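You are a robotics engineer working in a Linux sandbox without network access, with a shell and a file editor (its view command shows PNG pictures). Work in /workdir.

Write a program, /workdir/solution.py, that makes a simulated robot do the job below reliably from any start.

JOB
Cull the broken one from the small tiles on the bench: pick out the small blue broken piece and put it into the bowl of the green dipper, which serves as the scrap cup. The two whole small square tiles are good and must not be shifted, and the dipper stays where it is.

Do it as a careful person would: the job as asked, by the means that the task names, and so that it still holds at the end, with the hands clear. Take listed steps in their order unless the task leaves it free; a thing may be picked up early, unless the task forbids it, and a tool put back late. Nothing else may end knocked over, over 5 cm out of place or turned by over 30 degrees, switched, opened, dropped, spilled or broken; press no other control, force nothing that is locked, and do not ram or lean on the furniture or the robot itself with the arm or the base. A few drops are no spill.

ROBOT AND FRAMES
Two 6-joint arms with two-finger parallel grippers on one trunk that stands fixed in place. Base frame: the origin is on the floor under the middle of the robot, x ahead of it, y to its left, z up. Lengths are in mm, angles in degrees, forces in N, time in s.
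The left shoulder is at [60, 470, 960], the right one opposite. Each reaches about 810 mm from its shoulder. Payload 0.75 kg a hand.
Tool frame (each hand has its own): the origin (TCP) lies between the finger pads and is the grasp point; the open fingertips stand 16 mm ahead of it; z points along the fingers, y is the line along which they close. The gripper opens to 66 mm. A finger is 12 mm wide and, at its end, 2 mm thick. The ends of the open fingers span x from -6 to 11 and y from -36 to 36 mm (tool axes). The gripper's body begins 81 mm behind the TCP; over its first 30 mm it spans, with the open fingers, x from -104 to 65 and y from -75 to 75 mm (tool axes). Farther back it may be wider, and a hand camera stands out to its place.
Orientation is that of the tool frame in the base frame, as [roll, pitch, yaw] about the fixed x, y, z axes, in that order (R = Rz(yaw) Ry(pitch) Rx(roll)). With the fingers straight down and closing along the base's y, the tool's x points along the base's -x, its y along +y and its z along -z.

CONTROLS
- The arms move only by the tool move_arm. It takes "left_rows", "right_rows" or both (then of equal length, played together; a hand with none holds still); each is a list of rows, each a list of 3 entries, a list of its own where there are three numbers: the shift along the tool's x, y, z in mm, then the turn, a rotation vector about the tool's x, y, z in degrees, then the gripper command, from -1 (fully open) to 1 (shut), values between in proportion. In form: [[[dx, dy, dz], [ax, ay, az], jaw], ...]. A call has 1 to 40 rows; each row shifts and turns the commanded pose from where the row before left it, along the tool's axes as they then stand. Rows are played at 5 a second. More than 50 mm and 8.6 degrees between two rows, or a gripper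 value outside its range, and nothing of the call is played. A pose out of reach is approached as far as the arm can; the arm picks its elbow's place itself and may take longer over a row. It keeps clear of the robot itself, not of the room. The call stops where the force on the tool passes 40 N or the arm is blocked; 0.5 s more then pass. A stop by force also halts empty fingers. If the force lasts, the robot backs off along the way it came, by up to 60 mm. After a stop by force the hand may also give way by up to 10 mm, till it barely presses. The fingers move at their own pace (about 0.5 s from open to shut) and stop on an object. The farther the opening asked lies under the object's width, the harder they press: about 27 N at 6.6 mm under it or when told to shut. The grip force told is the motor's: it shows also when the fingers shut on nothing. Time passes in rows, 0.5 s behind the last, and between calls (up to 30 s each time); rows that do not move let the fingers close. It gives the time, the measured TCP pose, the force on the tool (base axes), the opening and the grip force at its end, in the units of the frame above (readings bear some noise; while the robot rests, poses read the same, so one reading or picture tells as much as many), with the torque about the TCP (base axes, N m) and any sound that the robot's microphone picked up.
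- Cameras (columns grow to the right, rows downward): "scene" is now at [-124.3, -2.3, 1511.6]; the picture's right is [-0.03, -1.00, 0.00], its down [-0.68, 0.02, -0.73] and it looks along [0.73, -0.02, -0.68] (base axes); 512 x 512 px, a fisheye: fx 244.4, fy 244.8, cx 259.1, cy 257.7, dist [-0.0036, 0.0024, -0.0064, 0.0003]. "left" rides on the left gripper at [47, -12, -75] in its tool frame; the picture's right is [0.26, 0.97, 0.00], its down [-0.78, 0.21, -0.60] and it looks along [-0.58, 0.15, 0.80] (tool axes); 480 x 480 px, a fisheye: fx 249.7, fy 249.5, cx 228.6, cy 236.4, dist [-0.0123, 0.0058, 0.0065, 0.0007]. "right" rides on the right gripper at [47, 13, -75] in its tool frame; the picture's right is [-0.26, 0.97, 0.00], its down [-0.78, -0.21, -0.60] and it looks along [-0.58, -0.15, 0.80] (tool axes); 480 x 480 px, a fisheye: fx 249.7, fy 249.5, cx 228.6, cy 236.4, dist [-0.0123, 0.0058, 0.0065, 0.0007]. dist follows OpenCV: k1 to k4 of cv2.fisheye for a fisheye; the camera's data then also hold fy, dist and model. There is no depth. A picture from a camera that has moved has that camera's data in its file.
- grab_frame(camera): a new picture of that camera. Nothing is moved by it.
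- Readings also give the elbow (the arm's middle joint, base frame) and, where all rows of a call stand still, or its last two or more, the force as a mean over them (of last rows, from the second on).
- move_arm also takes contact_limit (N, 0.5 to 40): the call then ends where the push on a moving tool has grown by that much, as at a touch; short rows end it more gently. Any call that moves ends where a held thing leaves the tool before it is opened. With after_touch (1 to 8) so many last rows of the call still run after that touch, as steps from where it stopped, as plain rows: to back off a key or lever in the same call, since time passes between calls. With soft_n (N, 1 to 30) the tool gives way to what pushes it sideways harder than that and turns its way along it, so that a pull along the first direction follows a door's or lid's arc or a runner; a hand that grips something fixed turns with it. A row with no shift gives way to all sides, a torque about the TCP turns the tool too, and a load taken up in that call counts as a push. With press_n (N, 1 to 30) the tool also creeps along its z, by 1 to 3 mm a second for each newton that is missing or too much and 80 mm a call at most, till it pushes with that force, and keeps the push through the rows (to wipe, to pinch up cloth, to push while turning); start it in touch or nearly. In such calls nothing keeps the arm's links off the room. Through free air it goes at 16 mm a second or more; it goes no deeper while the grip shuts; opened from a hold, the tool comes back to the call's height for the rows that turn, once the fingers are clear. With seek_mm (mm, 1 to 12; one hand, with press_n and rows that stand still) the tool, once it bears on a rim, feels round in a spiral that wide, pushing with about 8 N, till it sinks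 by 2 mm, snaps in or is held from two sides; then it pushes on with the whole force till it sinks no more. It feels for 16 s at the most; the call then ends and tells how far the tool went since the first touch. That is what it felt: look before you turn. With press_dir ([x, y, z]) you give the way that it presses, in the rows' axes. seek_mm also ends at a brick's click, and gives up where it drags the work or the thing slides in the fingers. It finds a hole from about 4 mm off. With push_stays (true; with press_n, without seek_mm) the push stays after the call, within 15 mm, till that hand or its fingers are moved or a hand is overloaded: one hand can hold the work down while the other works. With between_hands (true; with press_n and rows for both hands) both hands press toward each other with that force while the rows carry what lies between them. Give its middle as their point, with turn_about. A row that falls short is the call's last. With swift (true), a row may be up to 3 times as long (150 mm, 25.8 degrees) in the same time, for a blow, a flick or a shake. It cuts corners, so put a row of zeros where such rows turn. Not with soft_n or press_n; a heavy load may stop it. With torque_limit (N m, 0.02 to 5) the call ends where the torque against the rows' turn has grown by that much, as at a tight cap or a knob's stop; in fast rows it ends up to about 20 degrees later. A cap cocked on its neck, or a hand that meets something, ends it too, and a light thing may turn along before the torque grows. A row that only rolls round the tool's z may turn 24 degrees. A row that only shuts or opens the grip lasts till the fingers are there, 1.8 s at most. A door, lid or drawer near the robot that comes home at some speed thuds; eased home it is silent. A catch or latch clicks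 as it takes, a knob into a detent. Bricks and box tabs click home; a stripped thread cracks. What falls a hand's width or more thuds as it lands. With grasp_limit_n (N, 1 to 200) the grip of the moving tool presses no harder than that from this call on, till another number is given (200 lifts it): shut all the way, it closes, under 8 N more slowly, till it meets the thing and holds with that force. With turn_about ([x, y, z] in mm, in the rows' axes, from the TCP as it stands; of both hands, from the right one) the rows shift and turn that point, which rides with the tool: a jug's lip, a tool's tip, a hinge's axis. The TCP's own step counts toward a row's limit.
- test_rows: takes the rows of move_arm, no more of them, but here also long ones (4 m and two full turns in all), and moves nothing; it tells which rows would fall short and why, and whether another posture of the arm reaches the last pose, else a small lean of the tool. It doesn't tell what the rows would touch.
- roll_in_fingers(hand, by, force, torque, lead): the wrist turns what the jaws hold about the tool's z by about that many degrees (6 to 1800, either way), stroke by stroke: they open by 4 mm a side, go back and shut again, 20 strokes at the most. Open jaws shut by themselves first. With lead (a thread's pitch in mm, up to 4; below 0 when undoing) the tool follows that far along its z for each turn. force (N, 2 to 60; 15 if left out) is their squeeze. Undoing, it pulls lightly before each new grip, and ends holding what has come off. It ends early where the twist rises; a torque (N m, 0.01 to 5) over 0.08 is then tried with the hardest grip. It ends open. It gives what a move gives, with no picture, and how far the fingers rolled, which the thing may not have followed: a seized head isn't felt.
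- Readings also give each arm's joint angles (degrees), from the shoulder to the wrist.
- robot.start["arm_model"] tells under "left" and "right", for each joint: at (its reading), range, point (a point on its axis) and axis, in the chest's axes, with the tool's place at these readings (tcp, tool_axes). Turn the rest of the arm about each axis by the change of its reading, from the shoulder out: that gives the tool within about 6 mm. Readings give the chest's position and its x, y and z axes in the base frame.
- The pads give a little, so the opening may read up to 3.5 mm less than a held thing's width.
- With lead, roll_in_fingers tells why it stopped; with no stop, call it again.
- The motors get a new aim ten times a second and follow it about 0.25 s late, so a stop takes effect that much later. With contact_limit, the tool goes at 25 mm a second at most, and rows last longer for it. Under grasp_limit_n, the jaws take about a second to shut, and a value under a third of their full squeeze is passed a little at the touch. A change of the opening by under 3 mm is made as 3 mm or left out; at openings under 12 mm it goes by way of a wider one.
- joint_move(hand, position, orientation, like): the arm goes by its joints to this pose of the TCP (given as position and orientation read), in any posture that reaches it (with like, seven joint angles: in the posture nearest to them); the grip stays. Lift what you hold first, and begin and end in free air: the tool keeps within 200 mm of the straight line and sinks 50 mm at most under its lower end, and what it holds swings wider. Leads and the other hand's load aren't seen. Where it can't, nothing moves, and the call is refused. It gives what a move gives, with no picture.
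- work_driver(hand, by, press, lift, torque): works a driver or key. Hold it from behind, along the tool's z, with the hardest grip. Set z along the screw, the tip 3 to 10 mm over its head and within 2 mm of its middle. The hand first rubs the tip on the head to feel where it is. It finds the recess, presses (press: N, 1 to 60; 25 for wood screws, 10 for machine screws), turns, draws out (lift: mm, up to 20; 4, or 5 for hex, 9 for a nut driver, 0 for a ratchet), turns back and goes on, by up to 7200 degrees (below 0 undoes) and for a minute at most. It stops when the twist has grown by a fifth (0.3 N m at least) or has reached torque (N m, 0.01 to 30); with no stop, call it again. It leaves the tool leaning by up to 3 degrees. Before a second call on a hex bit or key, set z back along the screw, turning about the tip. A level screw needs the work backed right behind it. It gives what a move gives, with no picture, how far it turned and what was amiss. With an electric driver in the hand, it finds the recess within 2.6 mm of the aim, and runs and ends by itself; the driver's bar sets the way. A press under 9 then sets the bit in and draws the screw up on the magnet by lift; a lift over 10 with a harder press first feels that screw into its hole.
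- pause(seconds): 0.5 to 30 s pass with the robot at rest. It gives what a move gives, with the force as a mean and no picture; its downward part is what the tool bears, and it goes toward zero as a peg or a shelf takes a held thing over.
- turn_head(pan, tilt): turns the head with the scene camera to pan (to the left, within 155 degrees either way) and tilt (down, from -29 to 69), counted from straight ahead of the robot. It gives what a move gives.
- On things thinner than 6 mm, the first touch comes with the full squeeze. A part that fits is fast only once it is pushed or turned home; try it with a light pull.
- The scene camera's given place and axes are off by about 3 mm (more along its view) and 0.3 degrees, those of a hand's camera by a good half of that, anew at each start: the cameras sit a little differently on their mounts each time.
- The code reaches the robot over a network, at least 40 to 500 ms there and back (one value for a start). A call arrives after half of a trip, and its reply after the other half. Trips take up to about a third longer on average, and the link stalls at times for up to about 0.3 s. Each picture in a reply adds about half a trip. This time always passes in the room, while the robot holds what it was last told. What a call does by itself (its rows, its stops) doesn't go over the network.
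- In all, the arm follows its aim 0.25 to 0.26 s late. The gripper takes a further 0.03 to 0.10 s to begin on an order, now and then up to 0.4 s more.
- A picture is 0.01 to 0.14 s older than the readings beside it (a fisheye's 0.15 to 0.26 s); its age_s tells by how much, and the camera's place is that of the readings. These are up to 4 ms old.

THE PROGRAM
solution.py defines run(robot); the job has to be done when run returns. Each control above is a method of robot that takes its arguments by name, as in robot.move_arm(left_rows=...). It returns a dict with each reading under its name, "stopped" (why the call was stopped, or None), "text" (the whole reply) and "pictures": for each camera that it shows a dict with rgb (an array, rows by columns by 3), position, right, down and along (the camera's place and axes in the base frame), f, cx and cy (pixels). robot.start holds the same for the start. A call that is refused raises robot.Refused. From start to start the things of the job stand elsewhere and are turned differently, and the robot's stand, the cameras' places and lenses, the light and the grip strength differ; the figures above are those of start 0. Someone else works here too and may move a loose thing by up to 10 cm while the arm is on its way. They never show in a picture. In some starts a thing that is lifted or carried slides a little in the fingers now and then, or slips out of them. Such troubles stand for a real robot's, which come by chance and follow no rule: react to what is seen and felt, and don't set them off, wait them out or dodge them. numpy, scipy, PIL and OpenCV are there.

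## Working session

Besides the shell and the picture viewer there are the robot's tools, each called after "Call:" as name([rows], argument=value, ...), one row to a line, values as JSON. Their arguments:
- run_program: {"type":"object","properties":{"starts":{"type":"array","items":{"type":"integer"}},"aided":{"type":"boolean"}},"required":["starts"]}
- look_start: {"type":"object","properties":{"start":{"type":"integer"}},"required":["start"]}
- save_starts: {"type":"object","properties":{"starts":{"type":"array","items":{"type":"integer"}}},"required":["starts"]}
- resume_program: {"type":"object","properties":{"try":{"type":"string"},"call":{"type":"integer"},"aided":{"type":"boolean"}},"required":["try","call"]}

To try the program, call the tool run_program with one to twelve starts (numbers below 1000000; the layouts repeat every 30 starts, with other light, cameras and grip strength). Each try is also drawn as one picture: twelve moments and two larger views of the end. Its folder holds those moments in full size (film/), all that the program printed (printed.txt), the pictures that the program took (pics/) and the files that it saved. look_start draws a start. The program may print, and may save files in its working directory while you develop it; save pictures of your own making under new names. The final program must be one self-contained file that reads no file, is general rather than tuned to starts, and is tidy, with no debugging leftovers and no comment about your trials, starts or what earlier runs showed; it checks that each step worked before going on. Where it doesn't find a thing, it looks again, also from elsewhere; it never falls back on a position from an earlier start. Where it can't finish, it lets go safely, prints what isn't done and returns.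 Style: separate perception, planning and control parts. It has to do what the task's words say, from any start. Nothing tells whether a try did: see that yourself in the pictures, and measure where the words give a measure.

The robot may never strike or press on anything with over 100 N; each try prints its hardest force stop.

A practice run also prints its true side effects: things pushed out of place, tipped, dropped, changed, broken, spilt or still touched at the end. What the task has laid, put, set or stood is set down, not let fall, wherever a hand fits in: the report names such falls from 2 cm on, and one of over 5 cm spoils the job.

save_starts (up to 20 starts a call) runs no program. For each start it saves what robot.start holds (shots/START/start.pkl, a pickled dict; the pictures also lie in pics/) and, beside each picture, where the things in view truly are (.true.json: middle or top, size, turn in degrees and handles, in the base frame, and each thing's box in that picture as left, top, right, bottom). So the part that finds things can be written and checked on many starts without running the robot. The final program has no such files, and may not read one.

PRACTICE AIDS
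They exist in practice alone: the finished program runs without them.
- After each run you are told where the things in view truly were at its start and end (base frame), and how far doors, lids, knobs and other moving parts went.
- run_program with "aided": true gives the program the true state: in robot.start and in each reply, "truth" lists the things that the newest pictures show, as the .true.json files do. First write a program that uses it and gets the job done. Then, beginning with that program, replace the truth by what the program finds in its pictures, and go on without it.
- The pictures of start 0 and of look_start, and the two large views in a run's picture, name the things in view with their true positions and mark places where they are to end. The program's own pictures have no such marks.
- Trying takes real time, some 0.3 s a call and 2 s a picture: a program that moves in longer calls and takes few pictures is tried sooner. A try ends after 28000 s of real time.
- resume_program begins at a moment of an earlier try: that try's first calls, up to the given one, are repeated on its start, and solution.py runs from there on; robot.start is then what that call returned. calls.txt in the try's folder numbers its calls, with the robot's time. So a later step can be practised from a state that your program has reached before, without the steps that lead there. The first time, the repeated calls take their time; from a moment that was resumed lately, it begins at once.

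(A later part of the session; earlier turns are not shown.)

```bash
cd /workdir/dev; ls -la; wc -l p0_head.py p1_perc.py p2_plan.py p3_ctrl.py shim.py; cat build.sh; cat p0_head.py; cat shim.py
```

```text
total 292
drwxr-xr-x 2 agent agent  4096 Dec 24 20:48 .
drwxr-xr-x 7 agent agent  4096 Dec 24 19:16 ..
-rw-r--r-- 1 agent agent 57665 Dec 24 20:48 S.py
-rw-r--r-- 1 agent agent   819 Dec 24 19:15 base.py
-rw-r--r-- 1 agent agent   246 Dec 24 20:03 build.sh
-rw-r--r-- 1 agent agent  1797 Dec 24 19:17 cam.py
-rw-r--r-- 1 agent agent  2733 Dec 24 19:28 feas.py
-rw-r--r-- 1 agent agent   753 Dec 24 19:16 grid.py
-rw-r--r-- 1 agent agent 18467 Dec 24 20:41 old_p1.py
-rw-r--r-- 1 agent agent 11833 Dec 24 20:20 old_p2.py
-rw-r--r-- 1 agent agent  9847 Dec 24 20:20 old_p3.py
-rw-r--r-- 1 agent agent  3736 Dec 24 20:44 p0_head.py
-rw-r--r-- 1 agent agent 20768 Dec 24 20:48 p1_perc.py
-rw-r--r-- 1 agent agent 18538 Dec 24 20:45 p2_plan.py
-rw-r--r-- 1 agent agent 14623 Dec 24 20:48 p3_ctrl.py
-rw-r--r-- 1 agent agent   735 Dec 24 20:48 replay.py
-rw-r--r-- 1 agent agent  4173 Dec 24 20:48 shim.py
-rw-r--r-- 1 agent agent   463 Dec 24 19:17 t1.py
-rw-r--r-- 1 agent agent   609 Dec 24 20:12 t10.py
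-rw-r--r-- 1 agent agent  1137 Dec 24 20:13 t11.py
-rw-r--r-- 1 agent agent   558 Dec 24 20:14 t12.py
-rw-r--r-- 1 agent agent   476 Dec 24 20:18 t13.py
-rw-r--r-- 1 agent agent  2258 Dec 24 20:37 t14.py
-rw-r--r-- 1 agent agent   788 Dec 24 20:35 t15.py
-rw-r--r-- 1 agent agent  1277 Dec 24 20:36 t16.py
-rw-r--r-- 1 agent agent  1564 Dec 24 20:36 t17.py
-rw-r--r-- 1 agent agent   409 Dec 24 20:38 t18.py
-rw-r--r-- 1 agent agent  2195 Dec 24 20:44 t19.py
-rw-r--r-- 1 agent agent  1322 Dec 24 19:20 t2.py
-rw-r--r-- 1 agent agent  1097 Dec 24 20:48 t20.py
-rw-r--r-- 1 agent agent  2088 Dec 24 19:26 t3.py
-rw-r--r-- 1 agent agent  1036 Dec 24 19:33 t4.py
-rw-r--r-- 1 agent agent  1543 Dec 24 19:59 t5.py
-rw-r--r-- 1 agent agent   667 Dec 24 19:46 t6.py
-rw-r--r-- 1 agent agent   321 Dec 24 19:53 t7.py
-rw-r--r-- 1 agent agent  1591 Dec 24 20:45 t8.py
-rw-r--r-- 1 agent agent   653 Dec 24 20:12 t9.py
-rw-r--r-- 1 agent agent  1125 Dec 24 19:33 viz.py
  108 p0_head.py
  430 p1_perc.py
  380 p2_plan.py
  332 p3_ctrl.py
   77 shim.py
 1327 total
cd /workdir/dev; cat p0_head.py p1_perc.py p2_plan.py p3_ctrl.py > S.py
if [ "$1" = final ]; then grep -v '# DEV$' S.py > ../solution.py; else cat S.py shim.py > ../solution.py; fi
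python3 -c "import ast;ast.parse(open('../solution.py').read())"
"""Cull the blue broken tile piece into the bowl of the green dipper.

The bowl's mouth is hardly wider than the piece, so a hand that holds the piece by
its edges cannot reach in. One hand therefore lifts it by its edges, the other takes
it over by its faces and lowers it end first to the bottom of the bowl.

Lengths are in mm. A pose is a 4 x 4 matrix, in the base frame unless named otherwise.
"""
import itertools
from dataclasses import dataclass, replace

import cv2
import numpy as np
from scipy.optimize import least_squares, minimize
from scipy.spatial.transform import Rotation

# ----------------------------------------------------------------------------------
# Shapes and geometry
# ----------------------------------------------------------------------------------

AHEAD, LEFT, UP = np.eye(3)
BENCH_Z = 850.0
TILE_THICKNESS = 16.0

# The piece is a prism. Its frame: the origin is the centre of mass, x runs along the
# long side to the sharp corner, y across to the blunt corner, z through the faces.
PIECE_OUTLINE = np.array([(-30.6, -17.6), (34.7, -17.6), (12.0, 26.0), (-23.0, 15.8)])
PIECE_THICKNESS = 18.0
PIECE_CORNERS = np.array([(x, y, side * PIECE_THICKNESS / 2)
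                          for side in (-1, 1) for x, y in PIECE_OUTLINE])
PIECE_SIDES = np.roll(PIECE_OUTLINE, -1, 0) - PIECE_OUTLINE
PIECE_NORMALS = np.array([(0, 0, -1), (0, 0, 1)]
                         + [np.array([dy, -dx, 0]) / np.hypot(dx, dy) for dx, dy in PIECE_SIDES])
PIECE_FACE_DISTANCES = (PIECE_CORNERS @ PIECE_NORMALS.T).max(0)
# Each edge: its two corners and its two faces.
PIECE_EDGES = np.array([edge for i in range(4) for edge in (
    (i, (i + 1) % 4, 0, 2 + i), (4 + i, 4 + (i + 1) % 4, 1, 2 + i), (i, 4 + i, 2 + i, 2 + (i - 1) % 4))])

# The bowl's frame: the origin is the middle of the mouth, z points out of it.
MOUTH_RADIUS = 38.0
CIRCLE = np.array([(np.cos(a), np.sin(a), 0) for a in np.arange(72) * np.pi / 36])
RIM = MOUTH_RADIUS * CIRCLE
BOWL_RADIUS = 46.0
BOWL_INSIDE = np.array([(38, 0), (42, -14), (44, -30), (43, -44), (38, -55), (32, -60),
                        (24, -63), (0, -63)], float)
BELLY_DEPTH = 32.0
BELLY_HEIGHT = 38.0

FULL_OPENING = 66.0
FINGER_TIP = 16.0
PAD_X = 3.0
CAMERA = np.array([47.0, 0.0, -75.0])


def finger_section(back):
    """A finger's half width and thickness, this far behind its tip."""
    return 6 + 0.22 * back, np.minimum(2 + 0.38 * back, 22)


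def unit(v):
    v = np.asarray(v, float)
    return v / (np.linalg.norm(v, axis=-1, keepdims=True) + 1e-12)


def make_pose(rotation=np.eye(3), position=(0, 0, 0)):
    pose = np.eye(4)
    pose[:3, :3], pose[:3, 3] = rotation, position
    return pose


def axes_from(z, x):
    """The rotation with this z axis whose x axis is as near to x as can be."""
    z = unit(z)
    y = unit(np.cross(z, x))
    return np.column_stack([np.cross(y, z), y, z])


def turn(vector):
    return Rotation.from_rotvec(vector).as_matrix()


def turn_between(a, b):
    """The rotation vector, in base axes, that takes pose a's axes to pose b's."""
    return Rotation.from_matrix(b[:3, :3] @ a[:3, :3].T).as_rotvec()


def turn_onto(a, b):
    """The smallest rotation vector that takes direction a to direction b."""
    return unit(np.cross(a, b)) * angle_between(a, b)


def nudged(pose, shift=(0, 0, 0), rotation=(0, 0, 0)):
    """The pose shifted, and turned about its own origin, along the base axes."""
    return make_pose(turn(rotation) @ pose[:3, :3], pose[:3, 3] + shift)


def transform(pose, points):
    return np.asarray(points, float) @ pose[:3, :3].T + pose[:3, 3]


def angle_between(a, b):
    return np.arccos(np.clip(unit(a) @ unit(b), -1, 1))


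def distance(a, b):
    return np.linalg.norm(a[:3, 3] - b[:3, 3])




# ---- development shim ----
import pickle as _pk, traceback as _tb
from PIL import Image as _Im
_DEV=open('dev.txt','w')
import builtins as _b
def log(*a): _b.print(*a,file=_DEV,flush=True)
def print(*a): _b.print(f'[{_N[0]}]',*a); log('>>>',*a)
_LOG=[]; _IMS=[]; _N=[0]; _FITS=[]
def _draw(view,place,pieces=(),mouths=(),text='',reach=75,size=300):
    c=CloseUp(view,np.array(place,float),reach); im=(255*np.clip(c.rgb/255,0,1)**.85).astype(np.uint8); k=size/im.shape[0]
    im=cv2.resize(im,(size,size),interpolation=cv2.INTER_CUBIC)
    P=lambda X:(((c.project(X)+.5)*k-.5)*16).astype(np.int32)
    for T,col in zip(pieces,[(255,0,0),(255,255,0)]):
        if T is None: continue
        q=P(transform(T,PIECE_CORNERS))
        cv2.polylines(im,[q[:4],q[4:]]+[q[[i,i+4]] for i in range(4)],True,col,1,cv2.LINE_AA,4)
    a=np.linspace(0,6.283,60)
    for T,col in zip(mouths,[(255,0,255),(255,255,0)]):
        if T is None: continue
        cv2.polylines(im,[P(transform(T,np.c_[np.cos(a),np.sin(a),0*a]*MOUTH_RADIUS)),P(transform(T,[[0,0,0],[0,0,-63]]))],True,col,1,cv2.LINE_AA,4)
    cv2.putText(im,text,(3,14),0,.45,(0,0,0),3);cv2.putText(im,text,(3,14),0,.45,(255,255,0),1)
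    return im
def _wrap(name,kind):
    f=globals()[name]
    def g(view,*a):
        if name=='track_held_piece': g0=view.held; guess=view.tool@g0
        else: g0=guess=a[0]
        r=f(view,*a); a=a[1:]
        if name=='find_bowl':
            for v in view[:-1]:
                _FITS.append((name,v.tag,g0,a,r and r.pose,-1)); _IMS.append(_draw(v,guess[:3,3],mouths=[r and r.pose],text=v.tag,reach=70))
            view=view[-1]
            if r: log('        tilt %.0f to %.0f'%(np.degrees(np.arccos(r.pose[2,2])),np.degrees(np.arctan2(r.pose[1,2],r.pose[0,2]))))
        pl=guess if guess.ndim==1 else guess[:3,3]
        T=None if r is None else r.pose; q=-1 if r is None else r.quality
        _FITS.append((name,view.tag,g0,a,T,q))
        log(f'   [{view.tag}] {name} q={q:.2f}',None if T is None else (T[:3,3].round(1),(T[:3,3]-pl).round(1)),'' if T is None or guess.ndim==1 else np.degrees(turn_between(guess,T)).round(1))
        _IMS.append(_draw(view,pl if T is None else T[:3,3],**{kind:[T]},text=f'{view.tag} {name[:10]} {q:.2f}',reach=55 if kind=='pieces' else 70))
        return r
    globals()[name]=g
_wrap('find_resting_piece','pieces');_wrap('track_resting_piece','pieces');_wrap('track_held_piece','pieces');_wrap('track_piece','pieces');_wrap('find_bowl','mouths')
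_vi=View.__init__
def _vinit(s,p,*a,**k): _vi(s,p,*a,**k); s.tag=p.get('tag','?')
View.__init__=_vinit
class _Spy:
    def __init__(s,r): s._r=r; s.start=r.start; s.Refused=r.Refused
    def __getattr__(s,n):
        f=getattr(s._r,n)
        def g(**k):
            r=f(**k); _N[0]+=1
            for c,p in r.get('pictures',{}).items(): p['tag']=f'{_N[0]}{c[0]}'
            _LOG.append((n,k,r))
            for t in r.get('truth',[]) if n=='grab_frame' else []:
                if t['name'] in('green dipper','broken tile piece'): log('        TRUE',t['name'][:6],t['centre'],t.get('yaw'),t.get('tilt'))
            if n=='move_arm':
                for h in('left','right'):
                    if h+'_rows' in k: log(f' {_N[0]} t={r["clock"]} {h} n={len(k[h+"_rows"])}',r[h+'_position'],'F',r[h+'_force'],'w',r[h+'_width'],r[h+'_finger_force'],'q',np.round(r[h+'_joint angles']).astype(int)[[0,1,3,4,5,6]],r['stopped'] or '',[l for l in r['text'].split('\n') if 'reach' in l or 'clear' in l] or '',{a:b for a,b in r.items() if 'sound' in a or 'heard' in a} or '')
            return r
        return g
_run=run
def run(robot):
    try: _run(_Spy(robot))
    except Exception: print(_tb.format_exc()); raise
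    finally:
        _pk.dump((robot.start,_LOG,_FITS),open('log.pkl','wb'))
        if _IMS:
            ims=_IMS+[np.zeros_like(_IMS[0])]*(-len(_IMS)%6)
            _Im.fromarray(np.vstack([np.hstack(ims[i:i+6]) for i in range(0,len(ims),6)])).save('fits.png')

def _wrap2(name):
    f=globals()[name]
    def g(view,*a):
        r=f(view,*a); log(f'   [{view.tag}] {name}',None if r is None else r.round()); return r
    globals()[name]=g
_wrap2('spot_piece');_wrap2('spot_bowl')
```

```bash
cd /workdir/dev; cat p1_perc.py
```

```text
# ----------------------------------------------------------------------------------
# Perception
# ----------------------------------------------------------------------------------

class View:
    """One fisheye picture, colour balanced, with the pose of its camera."""

    def __init__(self, picture, opening=FULL_OPENING, held=None):
        # Of a hand's camera: the tool's pose, its opening, and the piece's pose in it.
        self.tool, self.opening, self.held = None, opening, held
        self.pose = make_pose(axes_from(picture["along"], picture["right"]), picture["position"])
        self.origin = self.pose[:3, 3]
        self.focal = np.array([picture["f"], picture.get("fy", picture["f"])])
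        self.centre = np.array([picture["cx"], picture["cy"]])
        self.lens = np.r_[np.asarray(picture.get("dist", np.zeros(4)))[::-1], 1.0]
        self.rgb = self._balanced(np.asarray(picture["rgb"], np.float32))

    @staticmethod
    def _balanced(rgb):
        """Take out the colour cast: the commonest tint among the bright, greyish pixels."""
        pixels = cv2.blur(rgb, (3, 3))[::5, ::5].reshape(-1, 3)
        high, low = pixels.max(1), pixels.min(1)
        grey = pixels[(high - low < 0.3 * high) & (high > 110) & (high < 245)]
        if len(grey) < 50:
            return rgb
        tints = grey / grey.mean(1, keepdims=True)
        apart = np.linalg.norm(tints[::len(tints) // 200 + 1, None] - tints, axis=2)
        commonest = (np.exp(-(apart / 0.015) ** 2) @ grey.mean(1) ** 4).argmax()
        cast = np.median(tints[apart[commonest] < 0.02], axis=0)
        clipped = np.clip((rgb.min(2, keepdims=True) - 215) / 35, 0, 1)
        return (rgb / cast * (1 - clipped) + rgb * clipped).astype(np.float32)

    def project(self, points):
        q = (np.asarray(points, float) - self.origin) @ self.pose[:3, :3]
        radius = np.hypot(q[..., 0], q[..., 1]) + 1e-9
        theta = np.arctan2(radius, q[..., 2])
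        bent = theta * np.polyval(self.lens, theta ** 2)
        return q[..., :2] * (bent / radius)[..., None] * self.focal + self.centre

    def ray(self, pixels):
        m = (np.asarray(pixels, float) - self.centre) / self.focal
        bent = np.linalg.norm(m, axis=-1, keepdims=True) + 1e-9
        theta = bent
        for _ in range(6):
            theta = bent / np.polyval(self.lens, theta ** 2)
        return np.concatenate([m * np.sin(theta) / bent, np.cos(theta)], -1) @ self.pose[:3, :3].T

    def at_height(self, pixels, z):
        ray = self.ray(pixels)
        return self.origin + ray * (z - self.origin[2]) / np.minimum(ray[..., 2:], -1e-3)

    def hides(self, points):
        """Which points lie outside the picture or behind the fingers of the camera's hand."""
        pixels = self.project(points)
        size = np.array(self.rgb.shape[1::-1])
        hidden = ((pixels < 3) | (pixels > size - 4)).any(1)
        hidden |= np.linalg.norm(pixels - self.centre, axis=1) > 1.08 * self.focal[0]
        if self.tool is not None:
            sight = np.linspace(self.origin, points, 40)[10:-1]
            x, y, z = np.moveaxis(transform(np.linalg.inv(self.tool), sight), -1, 0)
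            half_width, thickness = finger_section(FINGER_TIP - z)
            out = np.abs(y) - self.opening / 2
            hidden |= ((z < FINGER_TIP + 2) & (np.abs(x - PAD_X) < half_width + 3)
                       & (out > -1) & (out < thickness + 3)).any(0)
        return hidden


class CloseUp:
    """A distortion-free crop of a view around a point, at a fixed scale there."""

    SCALE = 2.0  # pixels per mm

    def __init__(self, view, target, reach):
        self.origin = view.origin
        self.axes = axes_from(target - view.origin, view.pose[:3, 0])
        self.focal = self.SCALE * np.linalg.norm(target - view.origin)
        self.middle = int(reach * self.SCALE)
        steps = np.arange(2 * self.middle + 1)
        source = view.project(self.origin + self.ray(np.stack(np.meshgrid(steps, steps), -1)))
        source = source.astype(np.float32)
        rgb = cv2.remap(view.rgb, source[..., 0], source[..., 1], cv2.INTER_LINEAR)
        self.rgb = cv2.GaussianBlur(rgb, (0, 0), 0.8)

    def project(self, points):
        q = (points - self.origin) @ self.axes
        return q[..., :2] / np.maximum(q[..., 2:], 1.0) * self.focal + self.middle

    def ray(self, pixels):
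        m = (np.asarray(pixels, float) - self.middle) / self.focal
        return unit(np.concatenate([m, np.ones_like(m[..., :1])], -1)) @ self.axes.T

    def point(self, pixels):
        """The points seen at these pixels, taken to be as far off as the target."""
        return self.origin + self.ray(pixels) * self.focal / self.SCALE

    def sample(self, pixels):
        pixels = pixels.astype(np.float32)
        return cv2.remap(self.rgb, pixels[..., 0], pixels[..., 1], cv2.INTER_LINEAR)


def blueness(rgb):
    red, green, blue = np.moveaxis(rgb, -1, 0)
    return (blue - red - 2 * np.maximum(green - blue, 0)) / (blue + 60)


def greenness(rgb):
    red, green, blue = np.moveaxis(rgb, -1, 0)
    return (green - np.maximum(red, blue)) / (green + 25)


def blobs(mask, gap):
    """The pixels (column, row) of each patch of the mask; gaps this wide are bridged."""
    joined = cv2.dilate(mask.astype(np.uint8), np.ones((gap, gap), np.uint8))
    count, labels = cv2.connectedComponents(joined)
    found = [np.argwhere(mask & (labels == i))[:, ::-1] for i in range(1, count)]
    return sorted(found, key=len, reverse=True)


def over_bench(point):
    return 340 < point[0] < 690 and -480 < point[1] < 300


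def spot_piece(view, near=None, within=np.inf):
    """Roughly where the piece lies: the biggest blue patch of about its size."""
    height = BENCH_Z + 35 if near is None else near[2]
    blue = blueness(cv2.GaussianBlur(view.rgb, (0, 0), 0.7))
    best, best_score = None, 0.0
    for pixels in blobs(blue > 0.06, 3):
        place = view.at_height(pixels.mean(0), height)
        if not over_bench(place) or (near is not None and np.linalg.norm(place - near) > within):
            continue
        pixel_size = np.linalg.norm(place - view.origin) / view.focal[0]
        score = blue[pixels[:, 1], pixels[:, 0]].sum() * pixel_size ** 2
        if 150 < len(pixels) * pixel_size ** 2 < 5000 and score > best_score:
            best, best_score = place, score
    return best


def resting_poses(place):
    """The ways the piece can rest around a place: on either face or on a side."""
    return [make_pose(turn(UP * yaw) @ axes_from(-down, AHEAD + LEFT).T, place)
            for down in PIECE_NORMALS for yaw in np.arange(8) * np.pi / 4]


@dataclass
class Doubt:
    """How far a guessed pose may be off: shifts and turns along these axes."""
    shift: tuple
    degrees: tuple
    axes: np.ndarray

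    def apply(self, pose, x):
        return nudged(pose, self.axes @ (x[:3] * self.shift),
                      self.axes @ np.radians(x[3:] * self.degrees))


@dataclass
class Sighting:
    pose: np.ndarray
    quality: float


class PieceFitter:
    """Fits the piece's prism to a close-up: first to its blue, then to its edges."""

    DIRECTIONS = np.array([(np.cos(a), np.sin(a)) for a in np.arange(32) * np.pi / 16])
    STEP = 0.5  # pixels between samples across an edge

    def __init__(self, view, place):
        self.view = view
        self.crop = CloseUp(view, place, 75)
        self.threshold = 0.08
        self.blue = self._blue_patch()
        if self.blue is not None:
            vivid = np.percentile(blueness(self.crop.rgb[self.blue[:, 1], self.blue[:, 0]]), 90)
            self.threshold = max(0.08, 0.35 * vivid)
            self.blue = self._blue_patch()
        if self.blue is not None:
            self.extent = np.percentile(self.blue @ self.DIRECTIONS.T, 99.5, axis=0)

    def _blue_patch(self):
        patches = [p for p in blobs(blueness(self.crop.rgb) > self.threshold, 9) if len(p) > 100]
        return max(patches, key=self._prominence, default=None)

    def _prominence(self, pixels):
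        off = np.linalg.norm(pixels.mean(0) - self.crop.middle) / CloseUp.SCALE
        return len(pixels) / (1 + (off / 35) ** 2)

    def fit(self, guesses, doubt):
        """The best fit that starts from one of the guessed poses, or None."""
        if self.blue is None:
            return None
        rough = sorted((self._fit_blue(guess, doubt) for guess in guesses), key=lambda fit: fit[0])
        starts = [(guess, x) for _, guess, x in rough[:8]]
        if len(guesses) == 1:
            starts.append((guesses[0], np.zeros(6)))
        _, quality, guess, x = max((self._fit_edges(guess, doubt, x) for guess, x in starts),
                                   key=lambda fit: fit[0])
        # A thin side face is easily taken for a wider one: try the neighbouring fits too.
        steps = np.vstack([np.zeros(6), 1.2 * np.eye(6)[3:], -1.2 * np.eye(6)[3:]])
        _, quality, guess, x = max((self._fit_edges(guess, doubt, x + step) for step in steps),
                                   key=lambda fit: fit[0])
        return Sighting(doubt.apply(guess, x), quality)

    def _spare(self, pose):
        """By how many pixels the prism reaches beyond the blue, in each direction."""
        corners = self.crop.project(transform(pose, PIECE_CORNERS))
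        return (corners @ self.DIRECTIONS.T).max(0) - self.extent

    def _fit_blue(self, guess, doubt):
        def residuals(x):
            spare = self._spare(doubt.apply(guess, x))
            return np.r_[np.where(spare < 0, spare / 2, 0.6 * np.log1p(np.abs(spare) / 4)), x]

        result = least_squares(residuals, np.zeros(6), method="lm", max_nfev=70)
        return result.cost, guess, result.x

    def _visible_edges(self, pose):
        """Points on the edges in sight, their directions, and how much each one counts."""
        eye = transform(np.linalg.inv(pose), self.crop.origin)
        facing = (PIECE_NORMALS @ eye - PIECE_FACE_DISTANCES) / np.linalg.norm(eye)
        corners = self.crop.project(transform(pose, PIECE_CORNERS))
        samples = []
        for a, b, *faces in PIECE_EDGES:
            low, high = np.sort(facing[faces])
            # The far edge of a face that is seen at a graze cannot be told from the near one.
            if high < 0.1:
                continue
            count = int(np.linalg.norm(corners[a] - corners[b]) / 6)
            side = PIECE_CORNERS[b] - PIECE_CORNERS[a]
            samples += [(*(PIECE_CORNERS[a] + side * (i + 0.5) / count), *unit(side), low < 0.1)
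                        for i in range(count)]
        samples = np.array(samples)
        shown = ~self.view.hides(transform(pose, samples[:, :3]))
        return samples[shown, :3], samples[shown, 3:6], samples[shown, 6] > 0

    def _edge_strength(self, pose, points, along, outline, reach):
        """How well each offset across the edges looks like an edge of the piece."""
        pixels = self.crop.project(transform(pose, points))
        tangent = unit(self.crop.project(transform(pose, points + along)) - pixels)
        normal = tangent[:, ::-1] * (1, -1)
        normal *= np.sign(((pixels - self.crop.project(pose[:3, 3])) * normal).sum(1, keepdims=True))
        offsets = np.arange(-reach - 5, reach + 5.1, self.STEP)
        line = pixels[:, None] + normal[:, None] * offsets[:, None]
        colour = np.mean([self.crop.sample(line + tangent[:, None] * s) for s in (-4, -2, 0, 2, 4)], 0)
        tone = np.log(colour + 30)
        change = tone[:, 13:-7] - tone[:, 7:-13] - 0.22 * (tone[:, 20:] - tone[:, :-20])
        shade = change.mean(2, keepdims=True)
        strength = np.sqrt(shade[..., 0] ** 2 + 2 * ((change - shade) ** 2).sum(2))
        peak = strength >= cv2.dilate(strength, np.ones((1, 9), np.uint8))
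        # The piece is blue or grey, never warm or green, and nothing beside it is blue.
        blue = blueness(colour)
        own = np.clip(1 + (blue + 0.08) / 0.15, 0.05, 1)
        foreign = np.clip(1 - (blue - self.threshold) / 0.1, 0.2, 1)
        likely = np.minimum(own[:, :-20], own[:, 3:-17]) * np.where(outline[:, None], foreign[:, 20:], own[:, 20:])
        return pixels, normal, offsets[10:-10], peak * likely * strength / (strength + 0.04)

    def _fit_edges(self, guess, doubt, x):
        """Score, share of the outline matched, guess and parameters of the nearest fit."""
        for reach in (10, 7, 5, 3, 3):
            pose = doubt.apply(guess, x)
            points, along, outline = self._visible_edges(pose)
            if len(points) < 8:
                return -np.inf, 0.0, guess, x
            pixels, normal, offsets, strength = self._edge_strength(pose, points, along, outline, reach)
            best = (strength * np.exp(-(offsets / reach) ** 2)).argmax(1)
            weight = strength[np.arange(len(best)), best]
            edge = pixels + normal * offsets[best, None]

            def misses(x):
                seen = self.crop.project(transform(doubt.apply(guess, x), points))
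                return ((seen - edge) * normal).sum(1)

            def residuals(x):
                miss = misses(x)
                robust = np.sign(miss) * np.sqrt(np.log1p((miss * 3 / reach) ** 2))
                overflow = np.minimum(self._spare(doubt.apply(guess, x)) + 3, 0)
                return np.r_[1.5 * weight * robust, overflow / 2, x]

            x = least_squares(residuals, x, method="lm", max_nfev=28).x
        match = weight * np.exp(-(misses(x) / 1.5) ** 2)
        overflow = np.maximum(-self._spare(doubt.apply(guess, x)) - 3, 0).mean()
        score = (match - np.where(outline, 0.3, 0.2)).sum() - 10 * overflow - 0.5 * x @ x
        quality = (match[outline] > 0.3).sum() / max(outline.sum(), 15) - 0.2 * overflow
        return score, quality, guess, x


def find_resting_piece(view, place):
    """The pose of the piece that rests near a place, any way up."""
    fitter = PieceFitter(view, place)
    if fitter.blue is None:
        return None
    ray = fitter.crop.ray(fitter.blue.mean(0))
    place = view.origin + ray * np.linalg.norm(place - view.origin)
    return fitter.fit(resting_poses(place), Doubt((15, 15, 15), (3, 3, 20), np.eye(3)))


def track_piece(view, guess, shift, degrees):
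    """The pose of the piece, known to within about so many mm and degrees in its own axes."""
    doubt = Doubt(np.ones(3) * shift, np.ones(3) * degrees, guess[:3, :3])
    return PieceFitter(view, guess[:3, 3]).fit([guess], doubt)


def track_resting_piece(view, piece):
    """The pose of the piece that rests about so; it is level but for the camera's error."""
    down = piece[:3, :3] @ PIECE_NORMALS[(PIECE_NORMALS @ piece[2, :3]).argmin()]
    level = nudged(piece, rotation=turn_onto(down, -UP))
    return PieceFitter(view, piece[:3, 3]).fit([level], Doubt((6, 6, 6), (2.5, 2.5, 4), np.eye(3)))


def track_held_piece(view):
    """The pose of the piece in the camera's own hand, where it can only slide between the pads."""
    guess = view.tool @ view.held
    return PieceFitter(view, guess[:3, 3]).fit([guess], Doubt((4, 1.5, 4), (1, 5, 1), view.tool[:3, :3]))


def spot_bowl(view):
    """Roughly where the bowl's mouth is: over the thickest part of a green patch of its size."""
    green = greenness(cv2.GaussianBlur(view.rgb, (0, 0), 0.7)) > 0.07
    for pixels in blobs(green, 3)[:5]:
        mask = np.zeros(green.shape, np.uint8)
        mask[pixels[:, 1], pixels[:, 0]] = 1
        mask = cv2.morphologyEx(mask, cv2.MORPH_CLOSE, np.ones((5, 5), np.uint8))
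        outline = max(cv2.findContours(mask, cv2.RETR_EXTERNAL, cv2.CHAIN_APPROX_NONE)[0], key=len)
        depth = cv2.distanceTransform(cv2.fillPoly(mask, [outline], 1), cv2.DIST_L2, 5)
        core = np.argwhere(depth > 0.8 * depth.max())[:, ::-1].mean(0)
        belly = view.at_height(core, BENCH_Z + BELLY_HEIGHT + 10)
        radius = depth.max() * np.linalg.norm(belly - view.origin) / view.focal[0]
        if over_bench(belly) and 0.35 < radius / BOWL_RADIUS < 1.4:
            return belly + UP * (BELLY_DEPTH - 10)
    return None


class Rim:
    """The bowl's rim in one view: where the green of the inside ends at the pale lip."""

    def __init__(self, view, place):
        self.view = view
        self.crop = CloseUp(view, place, 95)
        found = np.vstack([self._border(level) for level in (0.2, 0.36, 0.5)])
        found = found[np.unique(found[:, :2] // 2.5, axis=0, return_index=True)[1]]
        # The bowl's outside is never as deep a green as most of its inside.
        self.pixels, self.weights = found[:, :2], np.clip((found[:, 2] - 0.15) / 0.25, 0.2, 1)

    def _border(self, level):
        """Column, row and inner greenness of each clear step on the border of this much green."""
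        green = greenness(self.crop.rgb)
        mask = np.zeros(green.shape, np.uint8)
        for patch in blobs(green > level, 3):
            mask[patch[:, 1], patch[:, 0]] = len(patch) > 300
        contours = cv2.findContours(mask, cv2.RETR_EXTERNAL, cv2.CHAIN_APPROX_NONE)[0]
        if not contours:
            return np.zeros((0, 3))
        pixels = np.vstack(contours)[:, 0]
        slope_y, slope_x = np.gradient(cv2.GaussianBlur(mask.astype(np.float32), (0, 0), 3))
        normal = -unit(np.stack([slope_x, slope_y], -1)[pixels[:, 1], pixels[:, 0]])
        offsets = np.arange(-6, 6.1, 0.5)
        colour = self.crop.sample(pixels[:, None] + normal[:, None] * offsets[:, None])
        green = greenness(colour)
        each, at = np.arange(len(pixels)), (green[:, :-8] - green[:, 8:]).argmax(1)
        inner, outer = colour[each, at], colour[each, at + 8]
        edge = pixels + normal * offsets[at + 4, None]
        clear = (greenness(inner) - greenness(outer) > 0.04 + 0.15 * greenness(inner))
        clear &= (outer[:, 0] > inner[:, 0] + 8) & (blueness(outer) < 0.08) & ~self._covered(edge + 3 * normal)
        return np.column_stack([edge, greenness(inner)])[clear]

    def _covered(self, pixels):
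        covered = self.view.hides(self.crop.point(pixels))
        if self.view.held is not None:
            covered |= self._beyond(pixels, transform(self.view.tool @ self.view.held, PIECE_CORNERS)) < 4
        return covered

    def _beyond(self, pixels, points):
        """How far each pixel lies outside the convex picture of these points."""
        extent = (self.crop.project(points) @ CIRCLE.T[:2]).max(0)
        return (pixels @ CIRCLE.T[:2] - extent).max(1)

    def misses(self, bowl):
        return self._beyond(self.pixels, transform(bowl, RIM))

    def middle(self):
        return self.crop.point(np.average(self.pixels, 0, self.weights ** 3))

    def share_matched(self, bowl):
        matched = self.pixels[np.abs(self.misses(bowl)) < 2] - self.crop.project(bowl[:3, 3])
        return len(np.unique(np.arctan2(matched[:, 1], matched[:, 0]) // (np.pi / 12))) / 24


def find_bowl(views, guess, shift, degrees):
    """The bowl's pose, known to within about so many mm and degrees.

    One view leaves two mirrored tilts open; several views share the tilt and settle it.
    """
    rims = [Rim(view, guess[:3, 3]) for view in views]
    if min(len(rim.pixels) for rim in rims) < 25:
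        return None
    doubt = Doubt(np.ones(3) * shift, (degrees, degrees, 0), guess[:3, :3])

    def poses(x):
        return [doubt.apply(guess, np.r_[place, x[:2], 0]) for place in x[2:].reshape(-1, 3)]

    def residuals(x, tolerance):
        parts = [x]
        for rim, pose in zip(rims, poses(x)):
            miss = rim.misses(pose)
            parts.append(0.35 * rim.weights * np.sign(miss) * np.sqrt(np.log1p((miss / tolerance) ** 2)))
        return np.concatenate(parts)

    def settle(x):
        for tolerance in (8, 3, 1.5):
            result = least_squares(residuals, x, args=(tolerance,), method="lm", max_nfev=25 * len(x))
            x = result.x
        return result

    seen = np.concatenate([(rim.middle() - guess[:3, 3]) @ doubt.axes / shift for rim in rims])
    tilts = [(0, 0)] if len(views) == 1 else CIRCLE[::18, :2]
    starts = [np.zeros(2 + len(seen))] + [np.r_[tilt, seen] for tilt in tilts]
    found = poses(min(map(settle, starts), key=lambda result: result.cost).x)
    place = np.mean([pose[:3, 3] for pose in found], axis=0)
    return Sighting(make_pose(found[0][:3, :3], place), min(map(Rim.share_matched, rims, found)))


def piece_in_bowl(view, bowl):
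    """Whether a good part of the piece's blue is seen through the bowl's mouth."""
    crop = CloseUp(view, bowl[:3, 3], 60)
    mouth = np.zeros(crop.rgb.shape[:2], np.uint8)
    cv2.fillConvexPoly(mouth, crop.project(transform(bowl, RIM)).astype(np.int32), 1)
    log('      blue', (blueness(crop.rgb)[mouth > 0] > 0.06).sum() / CloseUp.SCALE ** 2)  # DEV
    return (blueness(crop.rgb)[mouth > 0] > 0.06).sum() > 150 * CloseUp.SCALE ** 2
```

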